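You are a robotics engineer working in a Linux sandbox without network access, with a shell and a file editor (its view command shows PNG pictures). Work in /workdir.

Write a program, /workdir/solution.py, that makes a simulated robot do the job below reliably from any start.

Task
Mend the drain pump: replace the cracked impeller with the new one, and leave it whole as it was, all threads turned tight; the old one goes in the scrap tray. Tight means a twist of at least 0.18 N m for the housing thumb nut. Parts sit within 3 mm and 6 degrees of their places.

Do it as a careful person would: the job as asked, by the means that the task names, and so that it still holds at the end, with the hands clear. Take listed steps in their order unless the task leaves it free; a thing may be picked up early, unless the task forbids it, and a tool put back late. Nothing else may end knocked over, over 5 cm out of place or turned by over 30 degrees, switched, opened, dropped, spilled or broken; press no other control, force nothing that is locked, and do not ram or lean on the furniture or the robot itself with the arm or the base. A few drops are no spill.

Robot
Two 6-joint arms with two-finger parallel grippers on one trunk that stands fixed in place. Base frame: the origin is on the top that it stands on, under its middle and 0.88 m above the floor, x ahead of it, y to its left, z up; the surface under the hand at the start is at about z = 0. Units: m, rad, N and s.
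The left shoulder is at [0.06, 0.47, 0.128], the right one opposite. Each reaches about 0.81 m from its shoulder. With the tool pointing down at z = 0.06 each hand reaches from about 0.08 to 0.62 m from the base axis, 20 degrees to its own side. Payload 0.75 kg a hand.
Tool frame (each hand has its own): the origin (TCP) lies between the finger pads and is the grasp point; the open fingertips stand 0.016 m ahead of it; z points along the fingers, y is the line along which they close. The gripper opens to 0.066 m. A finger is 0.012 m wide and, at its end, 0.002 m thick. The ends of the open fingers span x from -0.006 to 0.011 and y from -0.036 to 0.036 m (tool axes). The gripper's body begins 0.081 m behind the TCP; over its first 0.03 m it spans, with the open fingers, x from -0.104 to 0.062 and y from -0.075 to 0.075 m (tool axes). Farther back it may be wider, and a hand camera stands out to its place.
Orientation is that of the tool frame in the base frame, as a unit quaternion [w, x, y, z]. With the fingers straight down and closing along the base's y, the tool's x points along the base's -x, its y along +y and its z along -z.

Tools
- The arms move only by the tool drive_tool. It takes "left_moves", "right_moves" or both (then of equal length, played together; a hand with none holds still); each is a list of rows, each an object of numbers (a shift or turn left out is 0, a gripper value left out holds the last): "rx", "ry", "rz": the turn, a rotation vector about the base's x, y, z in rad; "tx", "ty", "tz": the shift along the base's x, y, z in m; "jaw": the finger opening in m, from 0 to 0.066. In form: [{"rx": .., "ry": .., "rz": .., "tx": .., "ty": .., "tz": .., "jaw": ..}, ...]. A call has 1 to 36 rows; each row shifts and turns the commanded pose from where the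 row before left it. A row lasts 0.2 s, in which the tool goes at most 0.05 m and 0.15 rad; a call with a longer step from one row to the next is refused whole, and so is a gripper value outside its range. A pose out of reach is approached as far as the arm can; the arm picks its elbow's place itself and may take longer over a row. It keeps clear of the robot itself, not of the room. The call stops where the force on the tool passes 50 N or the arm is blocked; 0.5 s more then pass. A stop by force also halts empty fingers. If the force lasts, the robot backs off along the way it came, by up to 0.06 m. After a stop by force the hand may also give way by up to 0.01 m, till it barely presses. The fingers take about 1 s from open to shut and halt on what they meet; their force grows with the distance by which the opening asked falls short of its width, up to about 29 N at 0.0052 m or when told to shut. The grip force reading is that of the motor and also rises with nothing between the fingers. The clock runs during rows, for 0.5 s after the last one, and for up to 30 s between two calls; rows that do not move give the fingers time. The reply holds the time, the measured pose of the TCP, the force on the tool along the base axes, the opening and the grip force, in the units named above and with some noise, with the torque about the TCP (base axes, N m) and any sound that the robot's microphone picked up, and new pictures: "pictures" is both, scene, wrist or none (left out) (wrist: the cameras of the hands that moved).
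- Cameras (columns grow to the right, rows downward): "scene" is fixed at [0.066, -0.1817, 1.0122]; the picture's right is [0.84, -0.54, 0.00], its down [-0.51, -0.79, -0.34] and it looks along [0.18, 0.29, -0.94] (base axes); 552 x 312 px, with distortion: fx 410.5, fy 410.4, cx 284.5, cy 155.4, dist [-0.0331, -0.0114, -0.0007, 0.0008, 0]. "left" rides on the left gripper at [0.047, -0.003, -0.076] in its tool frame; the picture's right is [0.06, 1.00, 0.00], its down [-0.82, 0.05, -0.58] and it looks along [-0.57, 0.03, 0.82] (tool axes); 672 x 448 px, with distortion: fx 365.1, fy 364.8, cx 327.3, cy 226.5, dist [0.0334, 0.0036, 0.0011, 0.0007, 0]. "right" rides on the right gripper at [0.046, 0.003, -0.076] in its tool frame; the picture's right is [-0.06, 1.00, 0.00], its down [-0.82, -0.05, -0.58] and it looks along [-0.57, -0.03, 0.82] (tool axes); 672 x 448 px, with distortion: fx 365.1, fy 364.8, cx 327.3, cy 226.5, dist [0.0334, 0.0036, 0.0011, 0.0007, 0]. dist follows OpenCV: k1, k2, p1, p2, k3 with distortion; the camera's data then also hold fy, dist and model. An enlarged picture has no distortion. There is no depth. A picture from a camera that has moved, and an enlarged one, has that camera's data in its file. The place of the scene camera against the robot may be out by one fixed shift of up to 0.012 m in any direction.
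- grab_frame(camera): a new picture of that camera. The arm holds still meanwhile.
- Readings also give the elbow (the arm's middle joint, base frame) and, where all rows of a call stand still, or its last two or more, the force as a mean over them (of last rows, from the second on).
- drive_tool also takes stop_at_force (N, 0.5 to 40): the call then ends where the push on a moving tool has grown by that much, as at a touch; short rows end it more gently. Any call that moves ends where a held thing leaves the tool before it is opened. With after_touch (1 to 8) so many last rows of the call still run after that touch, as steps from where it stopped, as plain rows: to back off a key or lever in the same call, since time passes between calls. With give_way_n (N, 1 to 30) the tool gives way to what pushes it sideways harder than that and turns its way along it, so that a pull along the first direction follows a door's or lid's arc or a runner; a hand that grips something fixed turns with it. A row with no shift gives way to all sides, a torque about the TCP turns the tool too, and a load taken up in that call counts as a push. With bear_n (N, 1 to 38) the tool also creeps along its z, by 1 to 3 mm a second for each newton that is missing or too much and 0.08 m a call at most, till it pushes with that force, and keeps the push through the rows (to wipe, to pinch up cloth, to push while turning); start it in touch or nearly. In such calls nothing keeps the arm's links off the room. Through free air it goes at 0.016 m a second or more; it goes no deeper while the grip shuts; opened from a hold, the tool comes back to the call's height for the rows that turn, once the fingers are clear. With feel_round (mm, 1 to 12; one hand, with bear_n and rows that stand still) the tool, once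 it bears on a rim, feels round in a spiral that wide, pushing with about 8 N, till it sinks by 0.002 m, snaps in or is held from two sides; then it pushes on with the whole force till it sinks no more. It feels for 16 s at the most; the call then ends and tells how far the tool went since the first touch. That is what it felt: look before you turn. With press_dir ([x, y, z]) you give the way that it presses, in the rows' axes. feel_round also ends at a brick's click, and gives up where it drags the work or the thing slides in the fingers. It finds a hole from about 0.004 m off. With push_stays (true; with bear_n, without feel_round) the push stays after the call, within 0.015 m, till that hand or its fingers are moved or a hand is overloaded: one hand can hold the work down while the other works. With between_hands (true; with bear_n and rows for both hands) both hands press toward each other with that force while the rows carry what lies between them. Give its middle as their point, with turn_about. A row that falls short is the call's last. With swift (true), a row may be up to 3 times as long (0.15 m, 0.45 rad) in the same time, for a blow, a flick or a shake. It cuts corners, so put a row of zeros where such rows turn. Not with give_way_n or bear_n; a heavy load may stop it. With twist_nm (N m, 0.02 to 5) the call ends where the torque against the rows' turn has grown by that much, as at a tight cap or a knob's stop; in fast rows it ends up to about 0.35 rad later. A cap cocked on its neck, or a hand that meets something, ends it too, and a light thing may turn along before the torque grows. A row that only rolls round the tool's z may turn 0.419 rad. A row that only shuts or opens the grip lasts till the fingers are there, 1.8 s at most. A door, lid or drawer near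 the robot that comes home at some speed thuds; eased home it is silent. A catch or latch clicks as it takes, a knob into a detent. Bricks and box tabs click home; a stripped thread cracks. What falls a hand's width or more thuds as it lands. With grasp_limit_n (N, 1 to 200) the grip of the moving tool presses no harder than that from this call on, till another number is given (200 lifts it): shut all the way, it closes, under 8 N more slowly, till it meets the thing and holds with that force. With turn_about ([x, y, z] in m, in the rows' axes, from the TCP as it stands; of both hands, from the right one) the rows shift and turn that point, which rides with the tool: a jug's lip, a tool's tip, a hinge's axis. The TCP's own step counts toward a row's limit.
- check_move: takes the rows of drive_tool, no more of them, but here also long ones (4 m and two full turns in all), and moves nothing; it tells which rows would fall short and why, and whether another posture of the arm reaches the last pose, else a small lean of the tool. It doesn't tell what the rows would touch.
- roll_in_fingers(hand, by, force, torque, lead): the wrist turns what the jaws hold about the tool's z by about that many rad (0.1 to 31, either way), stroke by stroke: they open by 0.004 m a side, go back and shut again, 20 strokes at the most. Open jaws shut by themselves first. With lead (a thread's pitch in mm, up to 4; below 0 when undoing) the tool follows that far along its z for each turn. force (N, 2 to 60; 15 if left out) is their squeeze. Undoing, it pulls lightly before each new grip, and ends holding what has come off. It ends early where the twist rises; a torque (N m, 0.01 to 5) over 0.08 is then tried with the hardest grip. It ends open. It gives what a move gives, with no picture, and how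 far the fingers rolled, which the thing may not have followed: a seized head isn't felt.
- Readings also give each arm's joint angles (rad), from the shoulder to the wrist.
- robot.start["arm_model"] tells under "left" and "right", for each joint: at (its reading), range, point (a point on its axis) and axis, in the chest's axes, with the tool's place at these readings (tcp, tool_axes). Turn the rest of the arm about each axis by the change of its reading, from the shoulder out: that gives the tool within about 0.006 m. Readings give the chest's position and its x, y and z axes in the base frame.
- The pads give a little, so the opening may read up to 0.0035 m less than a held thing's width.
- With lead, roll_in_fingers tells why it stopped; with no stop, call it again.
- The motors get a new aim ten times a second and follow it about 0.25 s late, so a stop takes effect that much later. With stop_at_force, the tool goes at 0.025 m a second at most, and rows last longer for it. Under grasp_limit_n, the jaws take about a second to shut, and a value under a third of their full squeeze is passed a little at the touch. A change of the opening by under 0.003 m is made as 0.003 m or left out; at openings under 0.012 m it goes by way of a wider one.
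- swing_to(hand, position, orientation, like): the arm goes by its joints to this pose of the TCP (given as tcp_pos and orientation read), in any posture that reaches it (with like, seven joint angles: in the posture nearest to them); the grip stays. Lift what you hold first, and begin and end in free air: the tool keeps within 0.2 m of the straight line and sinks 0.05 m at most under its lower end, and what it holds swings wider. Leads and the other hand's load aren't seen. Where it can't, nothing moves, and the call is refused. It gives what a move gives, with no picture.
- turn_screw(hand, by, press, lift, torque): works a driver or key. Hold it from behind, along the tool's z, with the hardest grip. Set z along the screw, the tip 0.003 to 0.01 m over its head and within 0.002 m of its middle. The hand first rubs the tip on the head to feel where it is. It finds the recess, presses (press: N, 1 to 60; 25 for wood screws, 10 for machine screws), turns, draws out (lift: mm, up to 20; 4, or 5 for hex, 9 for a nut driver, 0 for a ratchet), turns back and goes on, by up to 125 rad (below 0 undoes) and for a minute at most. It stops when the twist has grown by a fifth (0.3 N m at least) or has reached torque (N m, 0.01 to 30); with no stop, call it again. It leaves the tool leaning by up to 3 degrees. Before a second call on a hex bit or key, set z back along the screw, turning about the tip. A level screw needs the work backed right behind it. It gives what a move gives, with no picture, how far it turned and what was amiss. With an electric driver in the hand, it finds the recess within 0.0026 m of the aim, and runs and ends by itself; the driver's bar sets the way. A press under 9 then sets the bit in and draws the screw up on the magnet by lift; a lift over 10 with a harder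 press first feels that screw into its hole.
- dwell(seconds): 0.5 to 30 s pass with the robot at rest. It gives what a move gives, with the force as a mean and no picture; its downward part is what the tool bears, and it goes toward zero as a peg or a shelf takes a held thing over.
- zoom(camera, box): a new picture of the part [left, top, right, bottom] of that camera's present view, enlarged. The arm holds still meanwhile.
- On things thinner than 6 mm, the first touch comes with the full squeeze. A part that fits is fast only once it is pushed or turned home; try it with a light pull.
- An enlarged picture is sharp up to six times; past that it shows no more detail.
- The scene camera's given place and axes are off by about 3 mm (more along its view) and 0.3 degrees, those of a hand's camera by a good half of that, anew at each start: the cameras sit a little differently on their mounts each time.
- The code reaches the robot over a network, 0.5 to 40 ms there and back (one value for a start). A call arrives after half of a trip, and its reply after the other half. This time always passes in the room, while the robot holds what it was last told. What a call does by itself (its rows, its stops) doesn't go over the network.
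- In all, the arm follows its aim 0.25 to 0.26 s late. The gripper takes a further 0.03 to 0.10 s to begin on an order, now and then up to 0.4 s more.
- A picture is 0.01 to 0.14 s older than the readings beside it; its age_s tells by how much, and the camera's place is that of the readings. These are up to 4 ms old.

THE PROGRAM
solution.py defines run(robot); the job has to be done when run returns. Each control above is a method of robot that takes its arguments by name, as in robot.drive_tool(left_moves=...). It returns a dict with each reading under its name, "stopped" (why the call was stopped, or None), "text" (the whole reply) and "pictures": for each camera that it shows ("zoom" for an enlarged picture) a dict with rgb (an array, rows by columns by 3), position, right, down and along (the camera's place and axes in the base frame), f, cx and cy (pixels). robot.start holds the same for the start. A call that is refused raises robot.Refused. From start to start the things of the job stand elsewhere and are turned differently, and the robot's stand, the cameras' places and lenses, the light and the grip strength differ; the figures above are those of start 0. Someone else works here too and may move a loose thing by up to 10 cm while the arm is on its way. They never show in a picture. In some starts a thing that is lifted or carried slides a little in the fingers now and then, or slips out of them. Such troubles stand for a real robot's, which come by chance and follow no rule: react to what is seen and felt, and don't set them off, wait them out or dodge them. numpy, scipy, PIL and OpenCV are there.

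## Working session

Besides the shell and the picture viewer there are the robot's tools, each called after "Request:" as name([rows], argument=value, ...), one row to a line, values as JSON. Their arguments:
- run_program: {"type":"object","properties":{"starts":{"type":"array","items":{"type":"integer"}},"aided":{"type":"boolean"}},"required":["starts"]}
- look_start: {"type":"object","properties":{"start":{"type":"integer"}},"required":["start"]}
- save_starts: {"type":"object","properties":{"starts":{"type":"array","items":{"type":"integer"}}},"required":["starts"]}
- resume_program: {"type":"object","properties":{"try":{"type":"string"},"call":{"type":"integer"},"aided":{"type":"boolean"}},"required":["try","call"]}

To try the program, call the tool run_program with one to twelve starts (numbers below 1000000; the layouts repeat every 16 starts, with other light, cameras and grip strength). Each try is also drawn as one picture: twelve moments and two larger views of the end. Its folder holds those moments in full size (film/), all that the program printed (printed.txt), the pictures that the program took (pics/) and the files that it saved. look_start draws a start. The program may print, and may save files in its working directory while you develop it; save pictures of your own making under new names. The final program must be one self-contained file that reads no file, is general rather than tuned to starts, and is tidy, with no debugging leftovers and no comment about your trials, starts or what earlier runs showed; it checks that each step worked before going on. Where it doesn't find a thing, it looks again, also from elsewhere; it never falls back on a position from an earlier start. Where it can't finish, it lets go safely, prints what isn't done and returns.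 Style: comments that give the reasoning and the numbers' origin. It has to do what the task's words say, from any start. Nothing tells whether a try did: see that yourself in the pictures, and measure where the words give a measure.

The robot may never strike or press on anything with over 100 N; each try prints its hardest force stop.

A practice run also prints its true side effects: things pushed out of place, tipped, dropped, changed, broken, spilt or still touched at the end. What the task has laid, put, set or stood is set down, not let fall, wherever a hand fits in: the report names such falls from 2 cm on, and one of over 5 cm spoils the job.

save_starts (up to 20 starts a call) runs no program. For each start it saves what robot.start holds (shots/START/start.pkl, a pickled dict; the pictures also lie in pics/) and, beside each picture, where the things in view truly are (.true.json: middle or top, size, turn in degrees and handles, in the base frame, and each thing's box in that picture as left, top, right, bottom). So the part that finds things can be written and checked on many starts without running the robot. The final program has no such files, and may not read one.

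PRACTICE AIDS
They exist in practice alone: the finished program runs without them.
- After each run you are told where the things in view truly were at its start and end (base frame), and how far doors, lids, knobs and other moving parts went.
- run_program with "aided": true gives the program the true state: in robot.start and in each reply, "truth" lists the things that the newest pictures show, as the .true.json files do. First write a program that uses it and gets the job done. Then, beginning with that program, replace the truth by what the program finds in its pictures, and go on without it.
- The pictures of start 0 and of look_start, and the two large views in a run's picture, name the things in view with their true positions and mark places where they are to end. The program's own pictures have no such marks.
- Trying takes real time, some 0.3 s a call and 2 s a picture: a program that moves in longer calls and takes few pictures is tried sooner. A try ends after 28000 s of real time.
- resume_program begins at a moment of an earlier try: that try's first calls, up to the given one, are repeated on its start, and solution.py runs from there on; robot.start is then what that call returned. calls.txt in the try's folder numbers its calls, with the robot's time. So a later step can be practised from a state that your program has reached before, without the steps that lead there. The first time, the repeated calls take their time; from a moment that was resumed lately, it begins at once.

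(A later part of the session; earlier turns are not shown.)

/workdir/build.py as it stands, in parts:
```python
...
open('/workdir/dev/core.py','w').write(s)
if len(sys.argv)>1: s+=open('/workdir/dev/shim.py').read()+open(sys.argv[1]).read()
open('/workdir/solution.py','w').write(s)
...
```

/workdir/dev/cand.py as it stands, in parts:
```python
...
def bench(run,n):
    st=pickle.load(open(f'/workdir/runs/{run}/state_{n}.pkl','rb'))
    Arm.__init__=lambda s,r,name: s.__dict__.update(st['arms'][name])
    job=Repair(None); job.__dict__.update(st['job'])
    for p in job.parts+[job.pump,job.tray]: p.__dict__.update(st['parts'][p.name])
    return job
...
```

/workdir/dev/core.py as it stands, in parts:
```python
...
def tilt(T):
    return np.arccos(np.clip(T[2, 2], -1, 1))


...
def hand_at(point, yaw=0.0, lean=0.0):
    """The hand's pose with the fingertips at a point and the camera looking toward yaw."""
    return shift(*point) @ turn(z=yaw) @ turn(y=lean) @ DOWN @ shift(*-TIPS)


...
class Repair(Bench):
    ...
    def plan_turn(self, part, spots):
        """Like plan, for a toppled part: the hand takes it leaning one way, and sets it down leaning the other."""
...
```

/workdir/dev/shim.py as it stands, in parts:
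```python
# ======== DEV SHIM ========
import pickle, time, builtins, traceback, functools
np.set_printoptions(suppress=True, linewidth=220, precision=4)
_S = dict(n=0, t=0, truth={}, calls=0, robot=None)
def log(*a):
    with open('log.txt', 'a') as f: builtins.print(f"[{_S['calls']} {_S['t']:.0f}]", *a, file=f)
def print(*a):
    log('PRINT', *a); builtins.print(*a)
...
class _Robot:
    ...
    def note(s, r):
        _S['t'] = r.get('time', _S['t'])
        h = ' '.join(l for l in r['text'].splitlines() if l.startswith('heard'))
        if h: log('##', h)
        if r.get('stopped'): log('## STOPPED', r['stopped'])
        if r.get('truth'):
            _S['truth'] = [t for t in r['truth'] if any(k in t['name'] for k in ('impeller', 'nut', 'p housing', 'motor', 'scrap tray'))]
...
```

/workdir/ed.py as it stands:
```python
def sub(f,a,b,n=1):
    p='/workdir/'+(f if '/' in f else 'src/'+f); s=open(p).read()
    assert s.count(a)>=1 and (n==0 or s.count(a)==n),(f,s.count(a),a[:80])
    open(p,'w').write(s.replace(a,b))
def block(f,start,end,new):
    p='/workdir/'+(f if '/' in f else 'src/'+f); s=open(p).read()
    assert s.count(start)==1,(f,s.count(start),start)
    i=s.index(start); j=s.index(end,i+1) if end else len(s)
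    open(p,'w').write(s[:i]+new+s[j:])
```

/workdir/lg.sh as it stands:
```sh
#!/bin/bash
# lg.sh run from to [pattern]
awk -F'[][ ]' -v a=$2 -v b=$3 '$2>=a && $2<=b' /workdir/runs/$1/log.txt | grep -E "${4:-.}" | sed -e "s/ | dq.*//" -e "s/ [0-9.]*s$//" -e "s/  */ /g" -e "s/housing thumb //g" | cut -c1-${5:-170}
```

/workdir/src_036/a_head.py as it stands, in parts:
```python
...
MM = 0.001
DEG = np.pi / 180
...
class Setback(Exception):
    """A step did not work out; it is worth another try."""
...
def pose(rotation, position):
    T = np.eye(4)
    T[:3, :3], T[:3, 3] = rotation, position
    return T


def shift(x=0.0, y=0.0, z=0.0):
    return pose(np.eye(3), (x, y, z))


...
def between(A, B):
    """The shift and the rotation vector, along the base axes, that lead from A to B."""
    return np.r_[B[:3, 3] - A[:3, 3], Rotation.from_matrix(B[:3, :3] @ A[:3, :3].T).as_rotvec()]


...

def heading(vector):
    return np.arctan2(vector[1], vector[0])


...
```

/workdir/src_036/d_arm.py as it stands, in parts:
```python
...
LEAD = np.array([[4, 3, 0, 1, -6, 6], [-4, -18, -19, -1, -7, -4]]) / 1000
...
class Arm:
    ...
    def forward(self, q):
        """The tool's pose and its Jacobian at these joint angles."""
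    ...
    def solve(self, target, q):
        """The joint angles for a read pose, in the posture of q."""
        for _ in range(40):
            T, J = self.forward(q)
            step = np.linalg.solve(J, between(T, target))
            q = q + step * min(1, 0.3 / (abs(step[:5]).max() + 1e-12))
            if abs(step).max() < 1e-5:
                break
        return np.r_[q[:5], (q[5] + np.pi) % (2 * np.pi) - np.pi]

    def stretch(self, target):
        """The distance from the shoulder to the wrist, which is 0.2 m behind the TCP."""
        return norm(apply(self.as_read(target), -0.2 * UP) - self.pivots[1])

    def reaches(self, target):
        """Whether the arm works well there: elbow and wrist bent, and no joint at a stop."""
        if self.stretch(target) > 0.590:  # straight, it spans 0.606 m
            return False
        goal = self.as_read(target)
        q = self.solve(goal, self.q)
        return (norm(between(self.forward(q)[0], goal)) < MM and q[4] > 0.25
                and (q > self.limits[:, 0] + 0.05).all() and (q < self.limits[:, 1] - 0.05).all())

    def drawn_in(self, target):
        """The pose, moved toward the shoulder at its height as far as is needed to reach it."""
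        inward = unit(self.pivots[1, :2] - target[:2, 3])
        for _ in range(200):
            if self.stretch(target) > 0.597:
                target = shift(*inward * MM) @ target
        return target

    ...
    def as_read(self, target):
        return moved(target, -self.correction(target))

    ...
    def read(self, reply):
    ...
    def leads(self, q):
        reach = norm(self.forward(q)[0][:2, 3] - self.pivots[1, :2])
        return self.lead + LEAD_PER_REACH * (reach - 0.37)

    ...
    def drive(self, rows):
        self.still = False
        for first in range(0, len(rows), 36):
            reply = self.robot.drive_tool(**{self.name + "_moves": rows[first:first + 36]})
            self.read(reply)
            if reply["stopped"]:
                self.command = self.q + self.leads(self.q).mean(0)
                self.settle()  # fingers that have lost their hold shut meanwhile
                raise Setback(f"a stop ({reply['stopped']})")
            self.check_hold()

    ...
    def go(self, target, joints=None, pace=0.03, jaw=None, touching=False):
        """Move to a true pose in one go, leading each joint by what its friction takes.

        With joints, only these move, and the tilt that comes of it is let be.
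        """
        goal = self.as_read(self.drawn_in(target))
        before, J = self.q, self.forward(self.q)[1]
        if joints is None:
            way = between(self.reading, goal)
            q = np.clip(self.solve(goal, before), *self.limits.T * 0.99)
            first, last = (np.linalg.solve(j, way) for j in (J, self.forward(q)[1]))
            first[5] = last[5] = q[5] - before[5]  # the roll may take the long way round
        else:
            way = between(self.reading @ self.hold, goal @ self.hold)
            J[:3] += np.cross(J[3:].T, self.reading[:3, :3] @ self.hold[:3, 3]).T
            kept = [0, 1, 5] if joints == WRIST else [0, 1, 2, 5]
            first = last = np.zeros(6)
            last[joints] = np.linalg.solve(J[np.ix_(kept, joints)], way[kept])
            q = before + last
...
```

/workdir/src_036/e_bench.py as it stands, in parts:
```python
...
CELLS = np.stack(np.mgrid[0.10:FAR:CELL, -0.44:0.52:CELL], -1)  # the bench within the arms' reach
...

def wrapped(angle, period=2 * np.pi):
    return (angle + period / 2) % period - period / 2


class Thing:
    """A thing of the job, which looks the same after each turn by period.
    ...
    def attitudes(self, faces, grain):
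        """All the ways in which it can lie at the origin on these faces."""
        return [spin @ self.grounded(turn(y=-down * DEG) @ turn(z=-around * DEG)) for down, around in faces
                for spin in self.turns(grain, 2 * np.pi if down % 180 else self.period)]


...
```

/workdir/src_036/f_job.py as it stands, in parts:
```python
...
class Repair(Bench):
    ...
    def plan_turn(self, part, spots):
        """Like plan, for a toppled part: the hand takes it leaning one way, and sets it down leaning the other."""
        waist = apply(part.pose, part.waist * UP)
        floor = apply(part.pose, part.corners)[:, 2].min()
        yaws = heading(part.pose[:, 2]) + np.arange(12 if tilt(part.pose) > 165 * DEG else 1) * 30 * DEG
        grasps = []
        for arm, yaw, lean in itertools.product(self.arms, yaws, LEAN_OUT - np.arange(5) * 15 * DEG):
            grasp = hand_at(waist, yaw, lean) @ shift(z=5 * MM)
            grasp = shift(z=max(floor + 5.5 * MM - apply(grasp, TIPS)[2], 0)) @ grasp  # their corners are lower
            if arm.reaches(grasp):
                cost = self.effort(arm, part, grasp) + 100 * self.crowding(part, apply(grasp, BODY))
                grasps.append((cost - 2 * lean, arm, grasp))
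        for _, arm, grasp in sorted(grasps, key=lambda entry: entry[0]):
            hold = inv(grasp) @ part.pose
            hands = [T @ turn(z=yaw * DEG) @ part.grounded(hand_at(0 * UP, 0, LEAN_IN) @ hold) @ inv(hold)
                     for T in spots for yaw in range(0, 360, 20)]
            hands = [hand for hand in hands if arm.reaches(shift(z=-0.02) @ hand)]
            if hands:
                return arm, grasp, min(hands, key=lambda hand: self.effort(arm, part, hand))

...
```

```bash
cd /workdir && python3 - <<'E'
from ed import *
sub('e_bench.py','''def wrapped(angle, period=2 * np.pi):
    return (angle + period / 2) % period - period / 2


''','')
sub('a_head.py','''def heading(vector):''','''def wrapped(angle, period=2 * np.pi):
    return (angle + period / 2) % period - period / 2


def heading(vector):''')
sub('d_arm.py','''        return np.r_[q[:5], (q[5] + np.pi) % (2 * np.pi) - np.pi]
''','''        return wrapped(q)

    def posture(self, target):
        """Like solve, but always with the wrist bent the same way; it can give each pose in two."""
        q = self.solve(target, self.q)
        return q if q[4] > 0 else self.solve(target, np.r_[q[:3], q[3] + np.pi, -q[4], q[5] + np.pi])
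''')
block('d_arm.py','    def reaches(self, target):','    def drawn_in','''    def reaches(self, target):
        """Whether the arm works well there: elbow and wrist bent, and no joint at a stop.

        The wrist must not be bent upward, as it would be straight on the way there, and then spin round.
        """
        if self.stretch(target) > 0.590:  # straight, the arm spans 0.606 m
            return False
        goal = self.as_read(target)
        q = self.posture(goal)
        return (norm(between(self.forward(q)[0], goal)) < MM and q[4] > 0.35 and abs(q[3]) < 2.1
                and (q > self.limits[:, 0] + 0.05).all() and (q < self.limits[:, 1] - 0.05).all())

''')
sub('d_arm.py','''            q = np.clip(self.solve(goal, before), *self.limits.T * 0.99)
''','''            q = np.clip(self.posture(goal), *self.limits.T * 0.99)
            if q[4] < min(before[4], 0.12):
                raise Setback("the wrist would come straight")
''')
sub('d_arm.py','''            if reply["stopped"]:
                self.command = self.q + self.leads(self.q).mean(0)
''','''            if reply["stopped"]:  # the motors now aim at where the hand is
                self.lead = LEAD.copy()
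                self.command = self.q + self.leads(self.q).mean(0)
''')
sub('dev/shim.py','''        if r.get('stopped')''','''        for l in r['text'].splitlines():
            if not re.match(r'(time|left_|right_|chest|heard|truth)', l) and _S['seen'].setdefault(re.sub(r'[-\\d.]+', '#', l)[:60], []).append(0) is None and len(_S['seen'][re.sub(r'[-\\d.]+', '#', l)[:60]]) < 6: log('## TEXT', l[:300])
        if r.get('stopped')''')
sub('dev/shim.py','import pickle, time,','import re, pickle, time,')
sub('dev/shim.py','calls=0, robot=None)','calls=0, robot=None, seen={})')
E
python3 build.py && cat > /tmp/pt.py <<'E'
exec(open('/workdir/dev/cand.py').read())
job=bench('037_start53',789)
job.bare[:]=True; job.bare[CELLS[...,0]>0.49]=False; job.bare[CELLS[...,1]>0.43]=False
rng=np.random.default_rng(0)
import collections
for part in (job.housing,job.nuts[0],job.new):
  part.fitted=False; keep=part.pose
  for trial in range(12):
    while True:
        p=np.array([rng.uniform(.15,.46),rng.uniform(-.3,.4)])
        if all(norm(p-t.pose[:2,3])>t.radius+part.radius for t in (job.pump,job.tray)): break
    f=part.faces[1+rng.integers(len(part.faces)-1)]
    a=part.attitudes([f],0.005); part.pose=shift(*p,job.board)@a[rng.integers(len(a))]
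    b=job.pump.pose[:2,3]+(0.1,0.24*np.sign(p[1]))
    t=time.time(); r=job.plan_turn(part,[shift(*(b+d),job.board) for d in ((0,0),(0.05,0.02),(0.03,-0.05))])
    if r is None: print(part.name,f,p,'NONE'); continue
    arm,g,h=r
    qs=[arm.posture(arm.as_read(arm.drawn_in(T))) for H in (g,h) for T in [shift(z=z)@H for z in (-.03,0,.03,.06,.1,.15)]+[shift(z=z)@H@shift(z=-.05) for z in (0,.03,.06,.1)]]
    qs=np.array(qs)
    print(part.name[-7:],f,p,arm.name,'h',h[:3,3],'yaw %.0f'%(heading(-h[:,0])/DEG),'min q4 g %.2f h %.2f'%(qs[:10,4].min(),qs[10:,4].min()),'q3',qs[10:,3].min().round(2),qs[10:,3].max().round(2),'q5 g',qs[:10,5].min().round(2),qs[:10,5].max().round(2),'h',qs[10:,5].min().round(2),qs[10:,5].max().round(2),'%.1fs'%(time.time()-t))
  part.pose=keep
E
python3 /tmp/pt.py
```

```text
1478 lines
housing (90, 202) [ 0.163 -0.288] right h [ 0.384 -0.244  0.068] yaw -20 min q4 g 1.28 h 0.95 q3 -1.2 -0.92 q5 g -0.54 -0.38 h 1.68 2.26 0.4s
housing (180, 0) [0.433 0.125] left h [0.419 0.193 0.083] yaw -20 min q4 g 0.85 h 0.37 q3 -2.04 -0.74 q5 g 1.32 1.69 h 0.94 2.36 0.5s
housing (120, 135) [0.319 0.355] left h [0.427 0.205 0.084] yaw -20 min q4 g 0.49 h 0.33 q3 -2.11 -0.69 q5 g 1.64 2.08 h 0.87 2.4 0.4s
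housing (120, 225) [0.151 0.3  ] left h [0.385 0.229 0.083] yaw -20 min q4 g 0.91 h 0.37 q3 -2.16 -0.73 q5 g -1.06 -0.53 h 0.93 2.5 0.4s
housing (120, 135) [0.358 0.153] left h [0.425 0.205 0.083] yaw -20 min q4 g 1.22 h 0.33 q3 -2.12 -0.7 q5 g 0.89 1.16 h 0.88 2.41 0.4s
housing (127, 76) [0.269 0.398] left h [0.414 0.215 0.091] yaw -20 min q4 g 0.41 h 0.34 q3 -2.1 -0.67 q5 g -2.28 -0.84 h 0.85 2.39 0.4s
housing (127, 76) [0.363 0.155] left h [0.414 0.215 0.091] yaw -20 min q4 g 0.92 h 0.34 q3 -2.1 -0.67 q5 g 1.05 1.44 h 0.85 2.39 0.4s
housing (120, 225) [0.426 0.354] left h [0.385 0.229 0.083] yaw -20 min q4 g 1.57 h 0.37 q3 -2.16 -0.73 q5 g -0.5 -0.37 h 0.93 2.5 0.4s
housing (120, 135) [0.271 0.323] left h [0.425 0.205 0.083] yaw -20 min q4 g 1.20 h 0.33 q3 -2.12 -0.7 q5 g -0.74 -0.49 h 0.88 2.41 0.4s
housing (120, 135) [0.408 0.251] left h [0.425 0.205 0.083] yaw -20 min q4 g 1.47 h 0.33 q3 -2.12 -0.7 q5 g -0.92 -0.7 h 0.88 2.41 0.4s
housing (121, 310) [ 0.422 -0.259] right h [ 0.375 -0.249  0.085] yaw 20 min q4 g 1.18 h 0.35 q3 -2.1 -0.64 q5 g 0.9 1.21 h 0.87 2.46 0.4s
housing (121, 310) [ 0.442 -0.044] right h [ 0.375 -0.249  0.085] yaw 20 min q4 g 0.35 h 0.35 q3 -2.1 -0.64 q5 g -2.72 -2.4 h 0.87 2.46 0.4s
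umb nut (90, 0) [0.345 0.349] left h [0.417 0.268 0.022] yaw 0 min q4 g 1.46 h 0.60 q3 -2.01 -1.12 q5 g -0.11 -0.07 h 1.56 2.66 0.4s
umb nut (90, 0) [0.446 0.05 ] left h [0.419 0.268 0.026] yaw 0 min q4 g 1.05 h 0.60 q3 -2.0 -1.11 q5 g 0.28 0.32 h 1.54 2.64 0.4s
umb nut (180, 0) [0.342 0.397] left h [0.415 0.268 0.027] yaw -0 min q4 g 1.40 h 0.61 q3 -1.99 -1.11 q5 g -0.19 -0.13 h 1.54 2.64 0.6s
umb nut (180, 0) [0.293 0.23 ] left h [0.415 0.268 0.027] yaw -0 min q4 g 1.49 h 0.61 q3 -1.99 -1.11 q5 g 0.16 0.22 h 1.54 2.64 0.6s
umb nut (90, 0) [ 0.394 -0.01 ] right h [ 0.399 -0.28   0.027] yaw -20 min q4 g 0.68 h 0.84 q3 -1.41 -0.99 q5 g -0.57 -0.42 h 1.75 2.45 0.4s
umb nut (90, 0) [0.37  0.352] left h [0.417 0.268 0.022] yaw -0 min q4 g 0.57 h 0.60 q3 -2.01 -1.12 q5 g -1.78 -0.95 h 1.56 2.66 0.4s
umb nut (180, 0) [0.376 0.349] left h [0.415 0.268 0.027] yaw 0 min q4 g 1.22 h 0.61 q3 -1.99 -1.11 q5 g -0.87 -0.61 h 1.54 2.64 0.6s
umb nut (180, 0) [0.155 0.305] left h [0.415 0.268 0.027] yaw -0 min q4 g 1.22 h 0.61 q3 -1.99 -1.11 q5 g 0.01 0.01 h 1.54 2.64 0.6s
umb nut (90, 0) [0.454 0.37 ] left h [0.417 0.268 0.022] yaw -0 min q4 g 0.75 h 0.60 q3 -2.01 -1.12 q5 g -1.61 -1.1 h 1.56 2.66 0.4s
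umb nut (90, 0) [0.452 0.323] left h [0.418 0.268 0.024] yaw -0 min q4 g 0.79 h 0.60 q3 -2.01 -1.12 q5 g 1.51 1.76 h 1.55 2.65 0.4s
umb nut (180, 0) [0.399 0.346] left h [0.415 0.268 0.027] yaw 0 min q4 g 1.25 h 0.61 q3 -1.99 -1.11 q5 g -0.9 -0.65 h 1.54 2.64 0.6s
umb nut (90, 0) [ 0.439 -0.272] right h [ 0.401 -0.288  0.024] yaw 60 min q4 g 1.22 h 0.64 q3 1.09 1.95 q5 g -1.02 -0.89 h -2.63 -1.54 0.4s
mpeller (180, 0) [ 0.34 -0.28] right h [ 0.39  -0.282  0.034] yaw -0 min q4 g 0.60 h 0.62 q3 -1.89 -1.0 q5 g 1.07 1.82 h 1.48 2.61 0.6s
mpeller (180, 0) [0.155 0.231] left h [0.367 0.26  0.034] yaw -60 min q4 g 1.36 h 0.55 q3 1.04 2.12 q5 g 0.08 0.1 h -2.76 -1.45 0.6s
mpeller (138, 0) [ 0.438 -0.254] right h [ 0.391 -0.282  0.034] yaw 0 min q4 g 1.40 h 0.62 q3 -1.9 -1.0 q5 g 0.5 0.61 h 1.48 2.61 0.4s
mpeller (180, 0) [ 0.171 -0.059] right h [ 0.39  -0.282  0.034] yaw -0 min q4 g 1.23 h 0.62 q3 -1.89 -1.0 q5 g -1.21 -0.95 h 1.48 2.61 0.7s
mpeller (138, 0) [0.449 0.094] left h [0.368 0.259 0.032] yaw -60 min q4 g 0.78 h 0.55 q3 1.05 2.14 q5 g 1.57 1.93 h -2.77 -1.46 0.4s
mpeller (92, 30) [0.225 0.322] left h [0.417 0.268 0.019] yaw -0 min q4 g 1.09 h 0.60 q3 -2.02 -1.14 q5 g -0.79 -0.48 h 1.58 2.68 0.4s
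mpeller (92, 30) [ 0.189 -0.098] right h [ 0.394 -0.278  0.028] yaw -20 min q4 g 1.03 h 0.85 q3 -1.39 -0.98 q5 g -0.48 -0.47 h 1.75 2.45 0.4s
mpeller (138, 0) [0.322 0.267] left h [0.368 0.259 0.032] yaw -60 min q4 g 0.67 h 0.55 q3 1.05 2.14 q5 g -1.65 -0.97 h -2.77 -1.46 0.4s
mpeller (138, 0) [0.404 0.139] left h [0.368 0.259 0.032] yaw -60 min q4 g 0.88 h 0.55 q3 1.05 2.14 q5 g 1.27 1.64 h -2.77 -1.46 0.4s
mpeller (180, 0) [0.334 0.294] left h [0.367 0.26  0.034] yaw -60 min q4 g 1.50 h 0.55 q3 1.04 2.12 q5 g -0.12 -0.08 h -2.76 -1.45 0.6s
mpeller (92, 30) [0.276 0.337] left h [0.415 0.268 0.024] yaw 0 min q4 g 0.27 h 0.61 q3 -2.0 -1.12 q5 g -3.0 -2.84 h 1.56 2.65 0.4s
mpeller (92, 30) [ 0.405 -0.009] right h [ 0.391 -0.282  0.034] yaw -0 min q4 g 1.27 h 0.61 q3 -1.9 -1.0 q5 g -1.56 -1.33 h 1.48 2.61 0.4s
```

```bash
cd /workdir && python3 - <<'E'
from ed import *
block('d_arm.py','    def reaches(self, target):','    def drawn_in','''    def reaches(self, target):
        """Whether the arm works well there: elbow and wrist bent, and no joint near a stop.

        The straighter the wrist, the more it spins for a small move. It must not be bent upward either,
        as it would come straight on the way there.
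        """
        if self.stretch(target) > 0.590:  # straight, the arm spans 0.606 m
            return False
        goal = self.as_read(target)
        q = self.posture(goal)
        return (norm(between(self.forward(q)[0], goal)) < MM and q[4] > 0.35 and abs(q[3]) < 2.1
                and np.minimum(q - self.limits[:, 0], self.limits[:, 1] - q).min() > 0.1 / q[4])

''')
E
python3 build.py && python3 /tmp/pt.py | grep -c NONE; python3 go.py 037_start53 6
```

```text
1479 lines
1
1595 lines
call 789
```

Request:
resume_program(try="037_start53", call=789)

```text
start 53: the program ran to its end; ended at 2447 s after 967 calls; force stops 0; side effects: none; picture: runs/038_start53/film.png
truly, at the start (base frame, m): pump housing middle [0.255, 0.011, 0.118], turned -92.0 degrees; new impeller middle [0.414, 0.139, 0.016], turned 135.0 degrees; housing thumb nut middle [0.277, 0.057, 0.101], turned -92.0 degrees; housing thumb nut middle [0.274, -0.037, 0.101], turned -92.0 degrees; cracked impeller middle [0.275, 0.01, 0.105], turned -92.0 degrees; drainer scrap top [0.285, -0.15, 0.009], turned -92.0 degrees; scrap tray middle [0.285, -0.15, 0.017], turned -92.0 degrees; drain pump motor middle [0.275, 0.01, 0.057], turned -92.0 degrees; drain pump work board middle [0.359, -0.032, -0.001], turned -92.0 degrees; sponge middle [0.489, -0.147, 0.549]; order card middle [0.484, -0.016, 0.534], turned 178.0 degrees; drain pump leaflet middle [0.638, 0.122, 0.125], turned -93.0 degrees; counter zero key middle [0.524, -0.246, 0.026], slid to -0.0 (shut 0.0, open 0.003); token counter switch middle [0.516, -0.281, 0.022], turned to -0.0 degrees (shut 0.0, open 40.0); token counter weighing pan middle [0.603, -0.23, 0.078], slid to 0.0 (shut -0.002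, open 0.024); folded tea towel middle [0.565, -0.309, 0.541], turned -91.0 degrees
truly, at the end (base frame, m): pump housing middle [0.254, 0.01, 0.118], turned -92.0 degrees; new impeller middle [0.275, 0.01, 0.105], turned -92.0 degrees; housing thumb nut middle [0.277, 0.057, 0.101], turned -58.0 degrees; housing thumb nut middle [0.274, -0.037, 0.101], turned 159.0 degrees; cracked impeller middle [0.284, -0.15, 0.02], turned 28.0 degrees; drainer scrap top [0.285, -0.15, 0.009], turned -92.0 degrees; wash card middle [0.251, -0.579, -0.007], turned -177.0 degrees; scrap tray middle [0.285, -0.15, 0.017], turned -92.0 degrees; print key middle [0.525, -0.528, 0.091], slid to -0.0 (shut 0.0, open 0.003); ticket printer switch middle [0.482, -0.569, 0.07], turned to 40.0 degrees (shut 0.0, open 40.0); wash card middle [0.382, -0.573, -0.007], turned -100.0 degrees; token counter switch middle [0.516, -0.281, 0.022], turned to -0.0 degrees (shut 0.0, open 40.0); counter zero key middle [0.524, -0.246, 0.026], slid to -0.0 (shut 0.0, open 0.003); weighing tray middle [0.291, 0.67, -0.001], turned -92.0 degrees; ticket printer lid middle [0.6, -0.53, 0.094], turned to -0.0 degrees (shut 0.0, open 100.0); sealer time dial middle [0.581, 0.471, 0.02], turned to 60.0 degrees (shut 0.0, open 180.0)
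truly, parts that move: counter zero key slides from 0 (shut) to 3 (open) mm: -0 at the start, -0 to -0 on the way, -0 at the end; token counter switch turns from 0 (shut) to 40 (open) degrees: -0 at the start, -0 to -0 on the way, -0 at the end; token counter weighing pan slides from -2 (shut) to 24 (open) mm: 0 at the start, 0 to 0 on the way, 0 at the end; print key slides from 0 (shut) to 3 (open) mm: -0 at the start, -0 to -0 on the way, -0 at the end; ticket printer switch turns from 0 (shut) to 40 (open) degrees: 40 at the start, 40 to 40 on the way, 40 at the end; ticket printer lid turns from 0 (shut) to 100 (open) degrees: -0 at the start, -0 to -0 on the way, -0 at the end; sealer time dial turns from 0 (shut) to 180 (open) degrees: 60 at the start, 60 to 60 on the way, 60 at the end
The left thumb nut is down to 0.1 mm and took 0.35 N m.
The right thumb nut is down to 0.6 mm and took 0.36 N m.
The pump is mended.
```

```bash
cd /workdir && ./lg.sh 038_start53 789 2000 "TEXT|Setback|CHECK|plan|grip|found|heard" 260 | head -60; python3 /tmp/pt.py | grep NONE
```

```text
[789 1235] ## CHECKPOINT 6 put_on housing
[790 1237] ## TEXT left joints allow a turn about the tool's z of: [2.618, -3.316]
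[792 1241] ## TEXT left joints allow a turn about the tool's z of: [4.014, -1.92]
[794 1242] ## TEXT taken
[795 1242] ## TEXT 2.35 times; it has an f, cx and cy of its own
[796 1242] ## TEXT 1.43 times; it has an f, cx and cy of its own
[797 1242] ## TEXT 1.99 times; it has an f, cx and cy of its own
[798 1242] ## TEXT 2.45 times; it has an f, cx and cy of its own
[799 1266] ## TEXT left joints allow a turn about the tool's z of: [3.84, -2.094]
[801 1267] ## TEXT 1.68 times; it has an f, cx and cy of its own
[801 1267] ## found housing [405.5 93.1 54.1] yaw 128.5 tilt 126.7 []
[802 1269] ## TEXT left joints allow a turn about the tool's z of: [3.84, -2.094]
[804 1270] ## TEXT taken
[805 1273] ## TEXT left joints allow a turn about the tool's z of: [3.491, -2.443]
[807 1274] ## TEXT taken
[807 1274] ## plan housing left [440. 131. 30.] yaw 48 lean 35 | [440. 298. 91.] yaw -42 lean 52 |
[820 1289] ## grip housing 0.0301
[869 1363] ## TEXT taken
[873 1369] ## found housing [424.5 341.5 -8.3] yaw 57.9 tilt 0.7 []
[873 1369] ## plan housing left [425. 344. 50.] yaw 76 lean 1 | [277. 9. 144.] yaw 16 lean 0 |
[890 1388] ## grip housing 0.0302
[905 1409] ## TEXT taken
[944 1443] ## CHECKPOINT 7 fasten left thumb nut
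[954 1455] ## found left thumb nut [231.6 327.7 -8.5] yaw -11.2 tilt 0.2 []
[954 1455] ## plan left thumb nut left [234. 326. 14.] yaw -41 lean 0 | [276. 52. 115.] yaw -92 lean 0 |
[967 1470] ## grip left thumb nut 0.0235
[1274 1838] ## CHECKPOINT 8 fasten right thumb nut
[1281 1850] ## TEXT right joints allow a turn about the tool's z of: [2.094, -3.84]
[1287 1856] ## TEXT right joints allow a turn about the tool's z of: [2.269, -3.665]
[1289 1857] ## found right thumb nut [ 437. -156.5 15.9] yaw -2.8 tilt 91.3 []
[1290 1860] ## TEXT right joints allow a turn about the tool's z of: [2.094, -3.84]
[1293 1863] ## TEXT right joints allow a turn about the tool's z of: [1.92, -4.014]
[1295 1864] ## plan right thumb nut right [ 435. -169. 27.] yaw -100 lean 5 | [ 334. -296. 25.] yaw 78 lean 52 |
[1296 1868] ## TEXT right joints allow a turn about the tool's z of: [0.524, -5.411]
[1314 1884] ## grip right thumb nut 0.0235
[1367 1960] ## found right thumb nut [ 332.9 -296.5 -9.8] yaw -8.4 tilt 0.4 []
[1367 1960] ## plan right thumb nut right [ 332. -297. 13.] yaw 42 lean 15 | [273. -40. 115.] yaw 88 lean 15 |
[1380 1974] ## grip right thumb nut 0.0238
[1661 2332] ## CHECKPOINT 9 keep_scrapped cracked impeller
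[1673 2348] ## found cracked impeller [ 425.7 -287.2 -11.5] yaw -31.0 tilt 0.5 []
[1680 2357] ## found scrap tray [ 281.7 -152.2 2.9] yaw -1.1 tilt 1.4 []
[1688 2366] ## found cracked impeller [ 425.4 -287.4 -11.7] yaw 28.9 tilt 0.6 []
[1695 2375] ## found scrap tray [ 282.3 -152.3 2.5] yaw -1.1 tilt 4.3 []
[1695 2375] ## plan cracked impeller right [ 428. -286. 21.] yaw 29 lean 1 | [ 284. -150. 39.] yaw 59 lean 0 |
[1712 2393] ## grip cracked impeller 0.0116
new impeller (92, 30) [0.276 0.337] NONE
```

```bash
cd /workdir && python3 - <<'E'
from ed import *
sub('f_job.py','''        yaws = heading(part.pose[:, 2]) + np.arange(12 if tilt(part.pose) > 165 * DEG else 1) * 30 * DEG
''','''        spread = 180 if tilt(part.pose) > 165 * DEG else 20  # upside down, it can be turned any way
        yaws = np.arange(-spread, spread + 1, 20) * DEG
''')
sub('f_job.py','''            grasp = hand_at(waist, yaw, lean) @ shift(z=5 * MM)''','''            grasp = hand_at(waist, heading(part.pose[:, 2]) + yaw, lean) @ shift(z=5 * MM)''')
sub('f_job.py','''                grasps.append((cost - 2 * lean, arm, grasp))''','''                grasps.append((cost - 2 * lean + 6 * abs(yaw) * np.sin(tilt(part.pose)), arm, grasp))''')
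E
python3 build.py && python3 /tmp/pt.py | grep -c NONE; cp -r src src_039; python3 go.py
```

```text
1480 lines
0
1596 lines
```

Request:
run_program(starts=[64,65,66,67,68,69,70,71,72,73,74,75])

```text
start 64: the program ran to its end; ended at 1823 s after 1319 calls; force stops 0; side effects: none; picture: runs/039_start64/film.png
truly, at the start (base frame, m): pump housing middle [0.23, 0.055, 0.125], turned -90.0 degrees; new impeller middle [0.436, 0.214, 0.021], turned -155.0 degrees; housing thumb nut middle [0.25, 0.102, 0.108], turned -90.0 degrees; housing thumb nut middle [0.25, 0.008, 0.108], turned -90.0 degrees; cracked impeller middle [0.25, 0.055, 0.113], turned -90.0 degrees; drainer scrap top [0.265, -0.105, 0.016], turned -90.0 degrees; scrap tray middle [0.265, -0.105, 0.024], turned -90.0 degrees; drain pump motor middle [0.25, 0.055, 0.064], turned -90.0 degrees; sponge middle [0.459, -0.065, 0.556]; order card middle [0.46, 0.036, 0.541], turned -180.0 degrees; drain pump work board middle [0.335, 0.016, 0.006], turned -90.0 degrees; drain pump leaflet middle [0.605, 0.186, 0.133], turned -90.0 degrees; counter zero key middle [0.507, -0.192, 0.033], slid to -0.0 (shut 0.0, open 0.003); token counter switch middle [0.5, -0.227, 0.029], turned to -0.0 degrees (shut 0.0, open 40.0); token counter weighing pan middle [0.585, -0.174, 0.085], slid to 0.0 (shut -0.002, open 0.024)
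truly, at the end (base frame, m): pump housing middle [0.229, 0.051, 0.125], turned -89.0 degrees; new impeller middle [0.249, 0.052, 0.113], turned 150.0 degrees; housing thumb nut middle [0.249, 0.099, 0.108], turned -94.0 degrees; housing thumb nut middle [0.249, 0.005, 0.108], turned -157.0 degrees; cracked impeller middle [0.267, -0.103, 0.027], turned -118.0 degrees; drainer scrap top [0.265, -0.105, 0.016], turned -90.0 degrees; wash card middle [0.246, -0.535, 0.001], turned -175.0 degrees; ticket printer switch middle [0.475, -0.516, 0.078], turned to 40.0 degrees (shut 0.0, open 40.0); wash card middle [0.376, -0.524, 0.001], turned -98.0 degrees; print key middle [0.518, -0.474, 0.098], slid to -0.0 (shut 0.0, open 0.003); token counter switch middle [0.5, -0.227, 0.029], turned to -0.0 degrees (shut 0.0, open 40.0); ticket printer lid middle [0.593, -0.474, 0.101], turned to -0.0 degrees (shut 0.0, open 100.0); scrap tray middle [0.265, -0.105, 0.024], turned -90.0 degrees; counter zero key middle [0.507, -0.192, 0.033], slid to -0.0 (shut 0.0, open 0.003); ticket roll middle [0.594, -0.474, 0.063], turned 90.0 degrees; drain pump motor middle [0.249, 0.052, 0.064], turned -90.0 degrees
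truly, parts that move: counter zero key slides from 0 (shut) to 3 (open) mm: -0 at the start, -0 to -0 on the way, -0 at the end; token counter switch turns from 0 (shut) to 40 (open) degrees: -0 at the start, -0 to -0 on the way, -0 at the end; token counter weighing pan slides from -2 (shut) to 24 (open) mm: 0 at the start, 0 to 0 on the way, 0 at the end; ticket printer switch turns from 0 (shut) to 40 (open) degrees: 40 at the start, 40 to 40 on the way, 40 at the end; print key slides from 0 (shut) to 3 (open) mm: -0 at the start, -0 to -0 on the way, -0 at the end; ticket printer lid turns from 0 (shut) to 100 (open) degrees: -0 at the start, -0 to -0 on the way, -0 at the end; sealer time dial turns from 0 (shut) to 180 (open) degrees: 180 at the start, 180 to 180 on the way, 180 at the end; sealer arm turns from 0 (shut) to 20 (open) degrees: -0 at the start, -0 to -0 on the way, -0 at the end
Setback: the housing is not clearly seen in the fingers.
Setback: the left thumb nut is not where it was.
The left thumb nut is down to -0.3 mm and took 0.28 N m.
The right thumb nut is down to 0.9 mm and took 0.31 N m.
The pump is mended.

start 65: the program ran to its end; ended at 1746 s after 1258 calls; force stops 0; side effects: none; picture: runs/039_start65/film.png
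truly, at the start (base frame, m): pump housing middle [0.237, 0.058, 0.12], turned -92.0 degrees; new impeller middle [0.454, 0.19, 0.019], turned 131.0 degrees; housing thumb nut middle [0.26, 0.104, 0.103], turned -92.0 degrees; housing thumb nut middle [0.256, 0.01, 0.103], turned -92.0 degrees; drainer scrap top [0.266, -0.103, 0.011], turned -92.0 degrees; large coin middle [0.433, -0.456, 0.54], turned -84.0 degrees; large coin middle [0.433, -0.488, 0.54], turned 5.0 degrees; large coin middle [0.428, -0.523, 0.54], turned 124.0 degrees; large coin middle [0.434, -0.421, 0.54], turned -78.0 degrees; coin dish middle [0.448, -0.491, 0.541], turned -91.0 degrees; small coin middle [0.463, -0.492, 0.54], turned -112.0 degrees; large coin middle [0.469, -0.46, 0.54], turned -156.0 degrees; large coin middle [0.468, -0.426, 0.54], turned -106.0 degrees; drain pump motor middle [0.258, 0.057, 0.059], turned -92.0 degrees; ticket printer switch middle [0.458, -0.524, 0.073], turned to 40.0 degrees (shut 0.0, open 40.0); print key middle [0.502, -0.484, 0.093], slid to -0.0 (shut 0.0, open 0.003)
truly, at the end (base frame, m): pump housing middle [0.237, 0.057, 0.12], turned -93.0 degrees; housing thumb nut middle [0.26, 0.104, 0.103], turned -99.0 degrees; housing thumb nut middle [0.256, 0.01, 0.103], turned 160.0 degrees; cracked impeller middle [0.266, -0.101, 0.023], turned -122.0 degrees; drainer scrap top [0.266, -0.103, 0.011], turned -92.0 degrees; wash card middle [0.228, -0.532, -0.004], turned -177.0 degrees; ticket printer switch middle [0.458, -0.524, 0.073], turned to 40.0 degrees (shut 0.0, open 40.0); print key middle [0.502, -0.484, 0.093], slid to -0.0 (shut 0.0, open 0.003); wash card middle [0.358, -0.528, -0.004], turned -100.0 degrees; token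 counter switch middle [0.495, -0.236, 0.024], turned to -0.0 degrees (shut 0.0, open 40.0); large coin middle [0.434, -0.421, 0.54], turned -78.0 degrees; large coin middle [0.433, -0.456, 0.54], turned -84.0 degrees; ticket printer lid middle [0.577, -0.487, 0.096], turned to -0.0 degrees (shut 0.0, open 100.0); scrap tray middle [0.266, -0.103, 0.02], turned -92.0 degrees; large coin middle [0.433, -0.488, 0.54], turned 5.0 degrees; large coin middle [0.468, -0.426, 0.54], turned -106.0 degrees
truly, parts that move: ticket printer switch turns from 0 (shut) to 40 (open) degrees: 40 at the start, 40 to 40 on the way, 40 at the end; print key slides from 0 (shut) to 3 (open) mm: -0 at the start, -0 to -0 on the way, -0 at the end; token counter switch turns from 0 (shut) to 40 (open) degrees: -0 at the start, -0 to -0 on the way, -0 at the end; ticket printer lid turns from 0 (shut) to 100 (open) degrees: -0 at the start, -0 to -0 on the way, -0 at the end; counter zero key slides from 0 (shut) to 3 (open) mm: -0 at the start, -0 to -0 on the way, -0 at the end; sealer time dial turns from 0 (shut) to 180 (open) degrees: 120 at the start, 120 to 120 on the way, 120 at the end; token counter weighing pan slides from -2 (shut) to 24 (open) mm: 0 at the start, 0 to 0 on the way, 0 at the end
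The left thumb nut is down to 0.0 mm and took 0.30 N m.
The right thumb nut is down to 0.8 mm and took 0.28 N m.
The pump is mended.

start 66: the program ran to its end; ended at 1769 s after 1286 calls; force stops 0; side effects: none; picture: runs/039_start66/film.png
truly, at the start (base frame, m): pump housing middle [0.21, 0.079, 0.119], turned -90.0 degrees; new impeller middle [0.327, 0.081, 0.018], turned -90.0 degrees; housing thumb nut middle [0.231, 0.126, 0.102], turned -90.0 degrees; housing thumb nut middle [0.23, 0.032, 0.102], turned -90.0 degrees; drainer scrap top [0.244, -0.081, 0.01], turned -90.0 degrees; scrap tray middle [0.244, -0.081, 0.019], turned -90.0 degrees; drain pump motor middle [0.23, 0.079, 0.058], turned -90.0 degrees; sponge middle [0.448, -0.05, 0.55]; order card middle [0.44, 0.057, 0.536], turned 180.0 degrees; drain pump work board middle [0.315, 0.038, 0.0], turned -90.0 degrees; bag of socks middle [0.55, 0.232, 0.542]; drain pump leaflet middle [0.586, 0.206, 0.127], turned -90.0 degrees; counter zero key middle [0.485, -0.171, 0.027], slid to -0.0 (shut 0.0, open 0.003); token counter switch middle [0.478, -0.206, 0.023], turned to -0.0 degrees (shut 0.0, open 40.0); token counter weighing pan middle [0.564, -0.153, 0.079], slid to 0.0 (shut -0.002, open 0.024); face towel middle [0.54, 0.474, 0.537], its own corners [[0.398, 0.624, 0.537], [0.39, 0.352, 0.537], [0.665, 0.336, 0.537], [0.674, 0.607, 0.537]], 100% lying open
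truly, at the end (base frame, m): pump housing middle [0.209, 0.078, 0.119], turned -91.0 degrees; housing thumb nut middle [0.231, 0.125, 0.102], turned -137.0 degrees; housing thumb nut middle [0.23, 0.031, 0.102], turned 122.0 degrees; cracked impeller middle [0.244, -0.082, 0.022], turned -80.0 degrees; drainer scrap top [0.244, -0.082, 0.01], turned -90.0 degrees; ticket printer switch middle [0.451, -0.495, 0.072], turned to 40.0 degrees (shut 0.0, open 40.0); print key middle [0.494, -0.453, 0.093], slid to -0.0 (shut 0.0, open 0.003); wash card middle [0.221, -0.511, -0.005], turned -175.0 degrees; wash card middle [0.351, -0.502, -0.005], turned -98.0 degrees; ticket printer lid middle [0.569, -0.454, 0.095], turned to -0.0 degrees (shut 0.0, open 100.0); large coin middle [0.43, -0.404, 0.539], turned -76.0 degrees; large coin middle [0.431, -0.438, 0.539], turned -82.0 degrees; token counter switch middle [0.478, -0.206, 0.023], turned to -0.0 degrees (shut 0.0, open 40.0); ticket roll middle [0.57, -0.454, 0.058], turned 90.0 degrees; coin dish middle [0.446, -0.473, 0.54], turned -89.0 degrees; large coin middle [0.464, -0.408, 0.539], turned -104.0 degrees
truly, parts that move: counter zero key slides from 0 (shut) to 3 (open) mm: -0 at the start, -0 to -0 on the way, -0 at the end; token counter switch turns from 0 (shut) to 40 (open) degrees: -0 at the start, -0 to -0 on the way, -0 at the end; token counter weighing pan slides from -2 (shut) to 24 (open) mm: 0 at the start, 0 to 0 on the way, 0 at the end; ticket printer switch turns from 0 (shut) to 40 (open) degrees: 40 at the start, 40 to 40 on the way, 40 at the end; print key slides from 0 (shut) to 3 (open) mm: -0 at the start, -0 to -0 on the way, -0 at the end; ticket printer lid turns from 0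 (shut) to 100 (open) degrees: -0 at the start, -0 to -0 on the way, -0 at the end; sealer time dial turns from 0 (shut) to 180 (open) degrees: 120 at the start, 120 to 120 on the way, 120 at the end
The left thumb nut is down to 0.1 mm and took 0.28 N m.
Setback: the right thumb nut is not where it was.
The right thumb nut is down to 0.5 mm and took 0.29 N m.
The pump is mended.

start 67: the program ran to its end; ended at 1712 s after 1230 calls; force stops 0; side effects: none; picture: runs/039_start67/film.png
truly, at the start (base frame, m): pump housing middle [0.231, 0.069, 0.12], turned -87.0 degrees; new impeller middle [0.28, 0.191, 0.019], turned -46.0 degrees; housing thumb nut middle [0.248, 0.117, 0.103], turned -87.0 degrees; housing thumb nut middle [0.253, 0.023, 0.103], turned -87.0 degrees; cracked impeller middle [0.251, 0.07, 0.108], turned -87.0 degrees; drainer scrap top [0.274, -0.089, 0.011], turned -87.0 degrees; scrap tray middle [0.274, -0.089, 0.02], turned -87.0 degrees; drain pump motor middle [0.251, 0.07, 0.059], turned -87.0 degrees; order card middle [0.462, 0.061, 0.537], turned -177.0 degrees; drain pump work board middle [0.338, 0.035, 0.001], turned -87.0 degrees; sponge middle [0.486, -0.037, 0.551]; counter zero key middle [0.52, -0.164, 0.028], slid to -0.0 (shut 0.0, open 0.003); token counter switch middle [0.515, -0.199, 0.024], turned to -0.0 degrees (shut 0.0, open 40.0); token counter weighing pan middle [0.598, -0.142, 0.08], slid to 0.0 (shut -0.002, open 0.024); drain pump leaflet middle [0.598, 0.219, 0.128], turned -87.0 degrees; folded tea towel middle [0.567, -0.223, 0.544], turned -86.0 degrees
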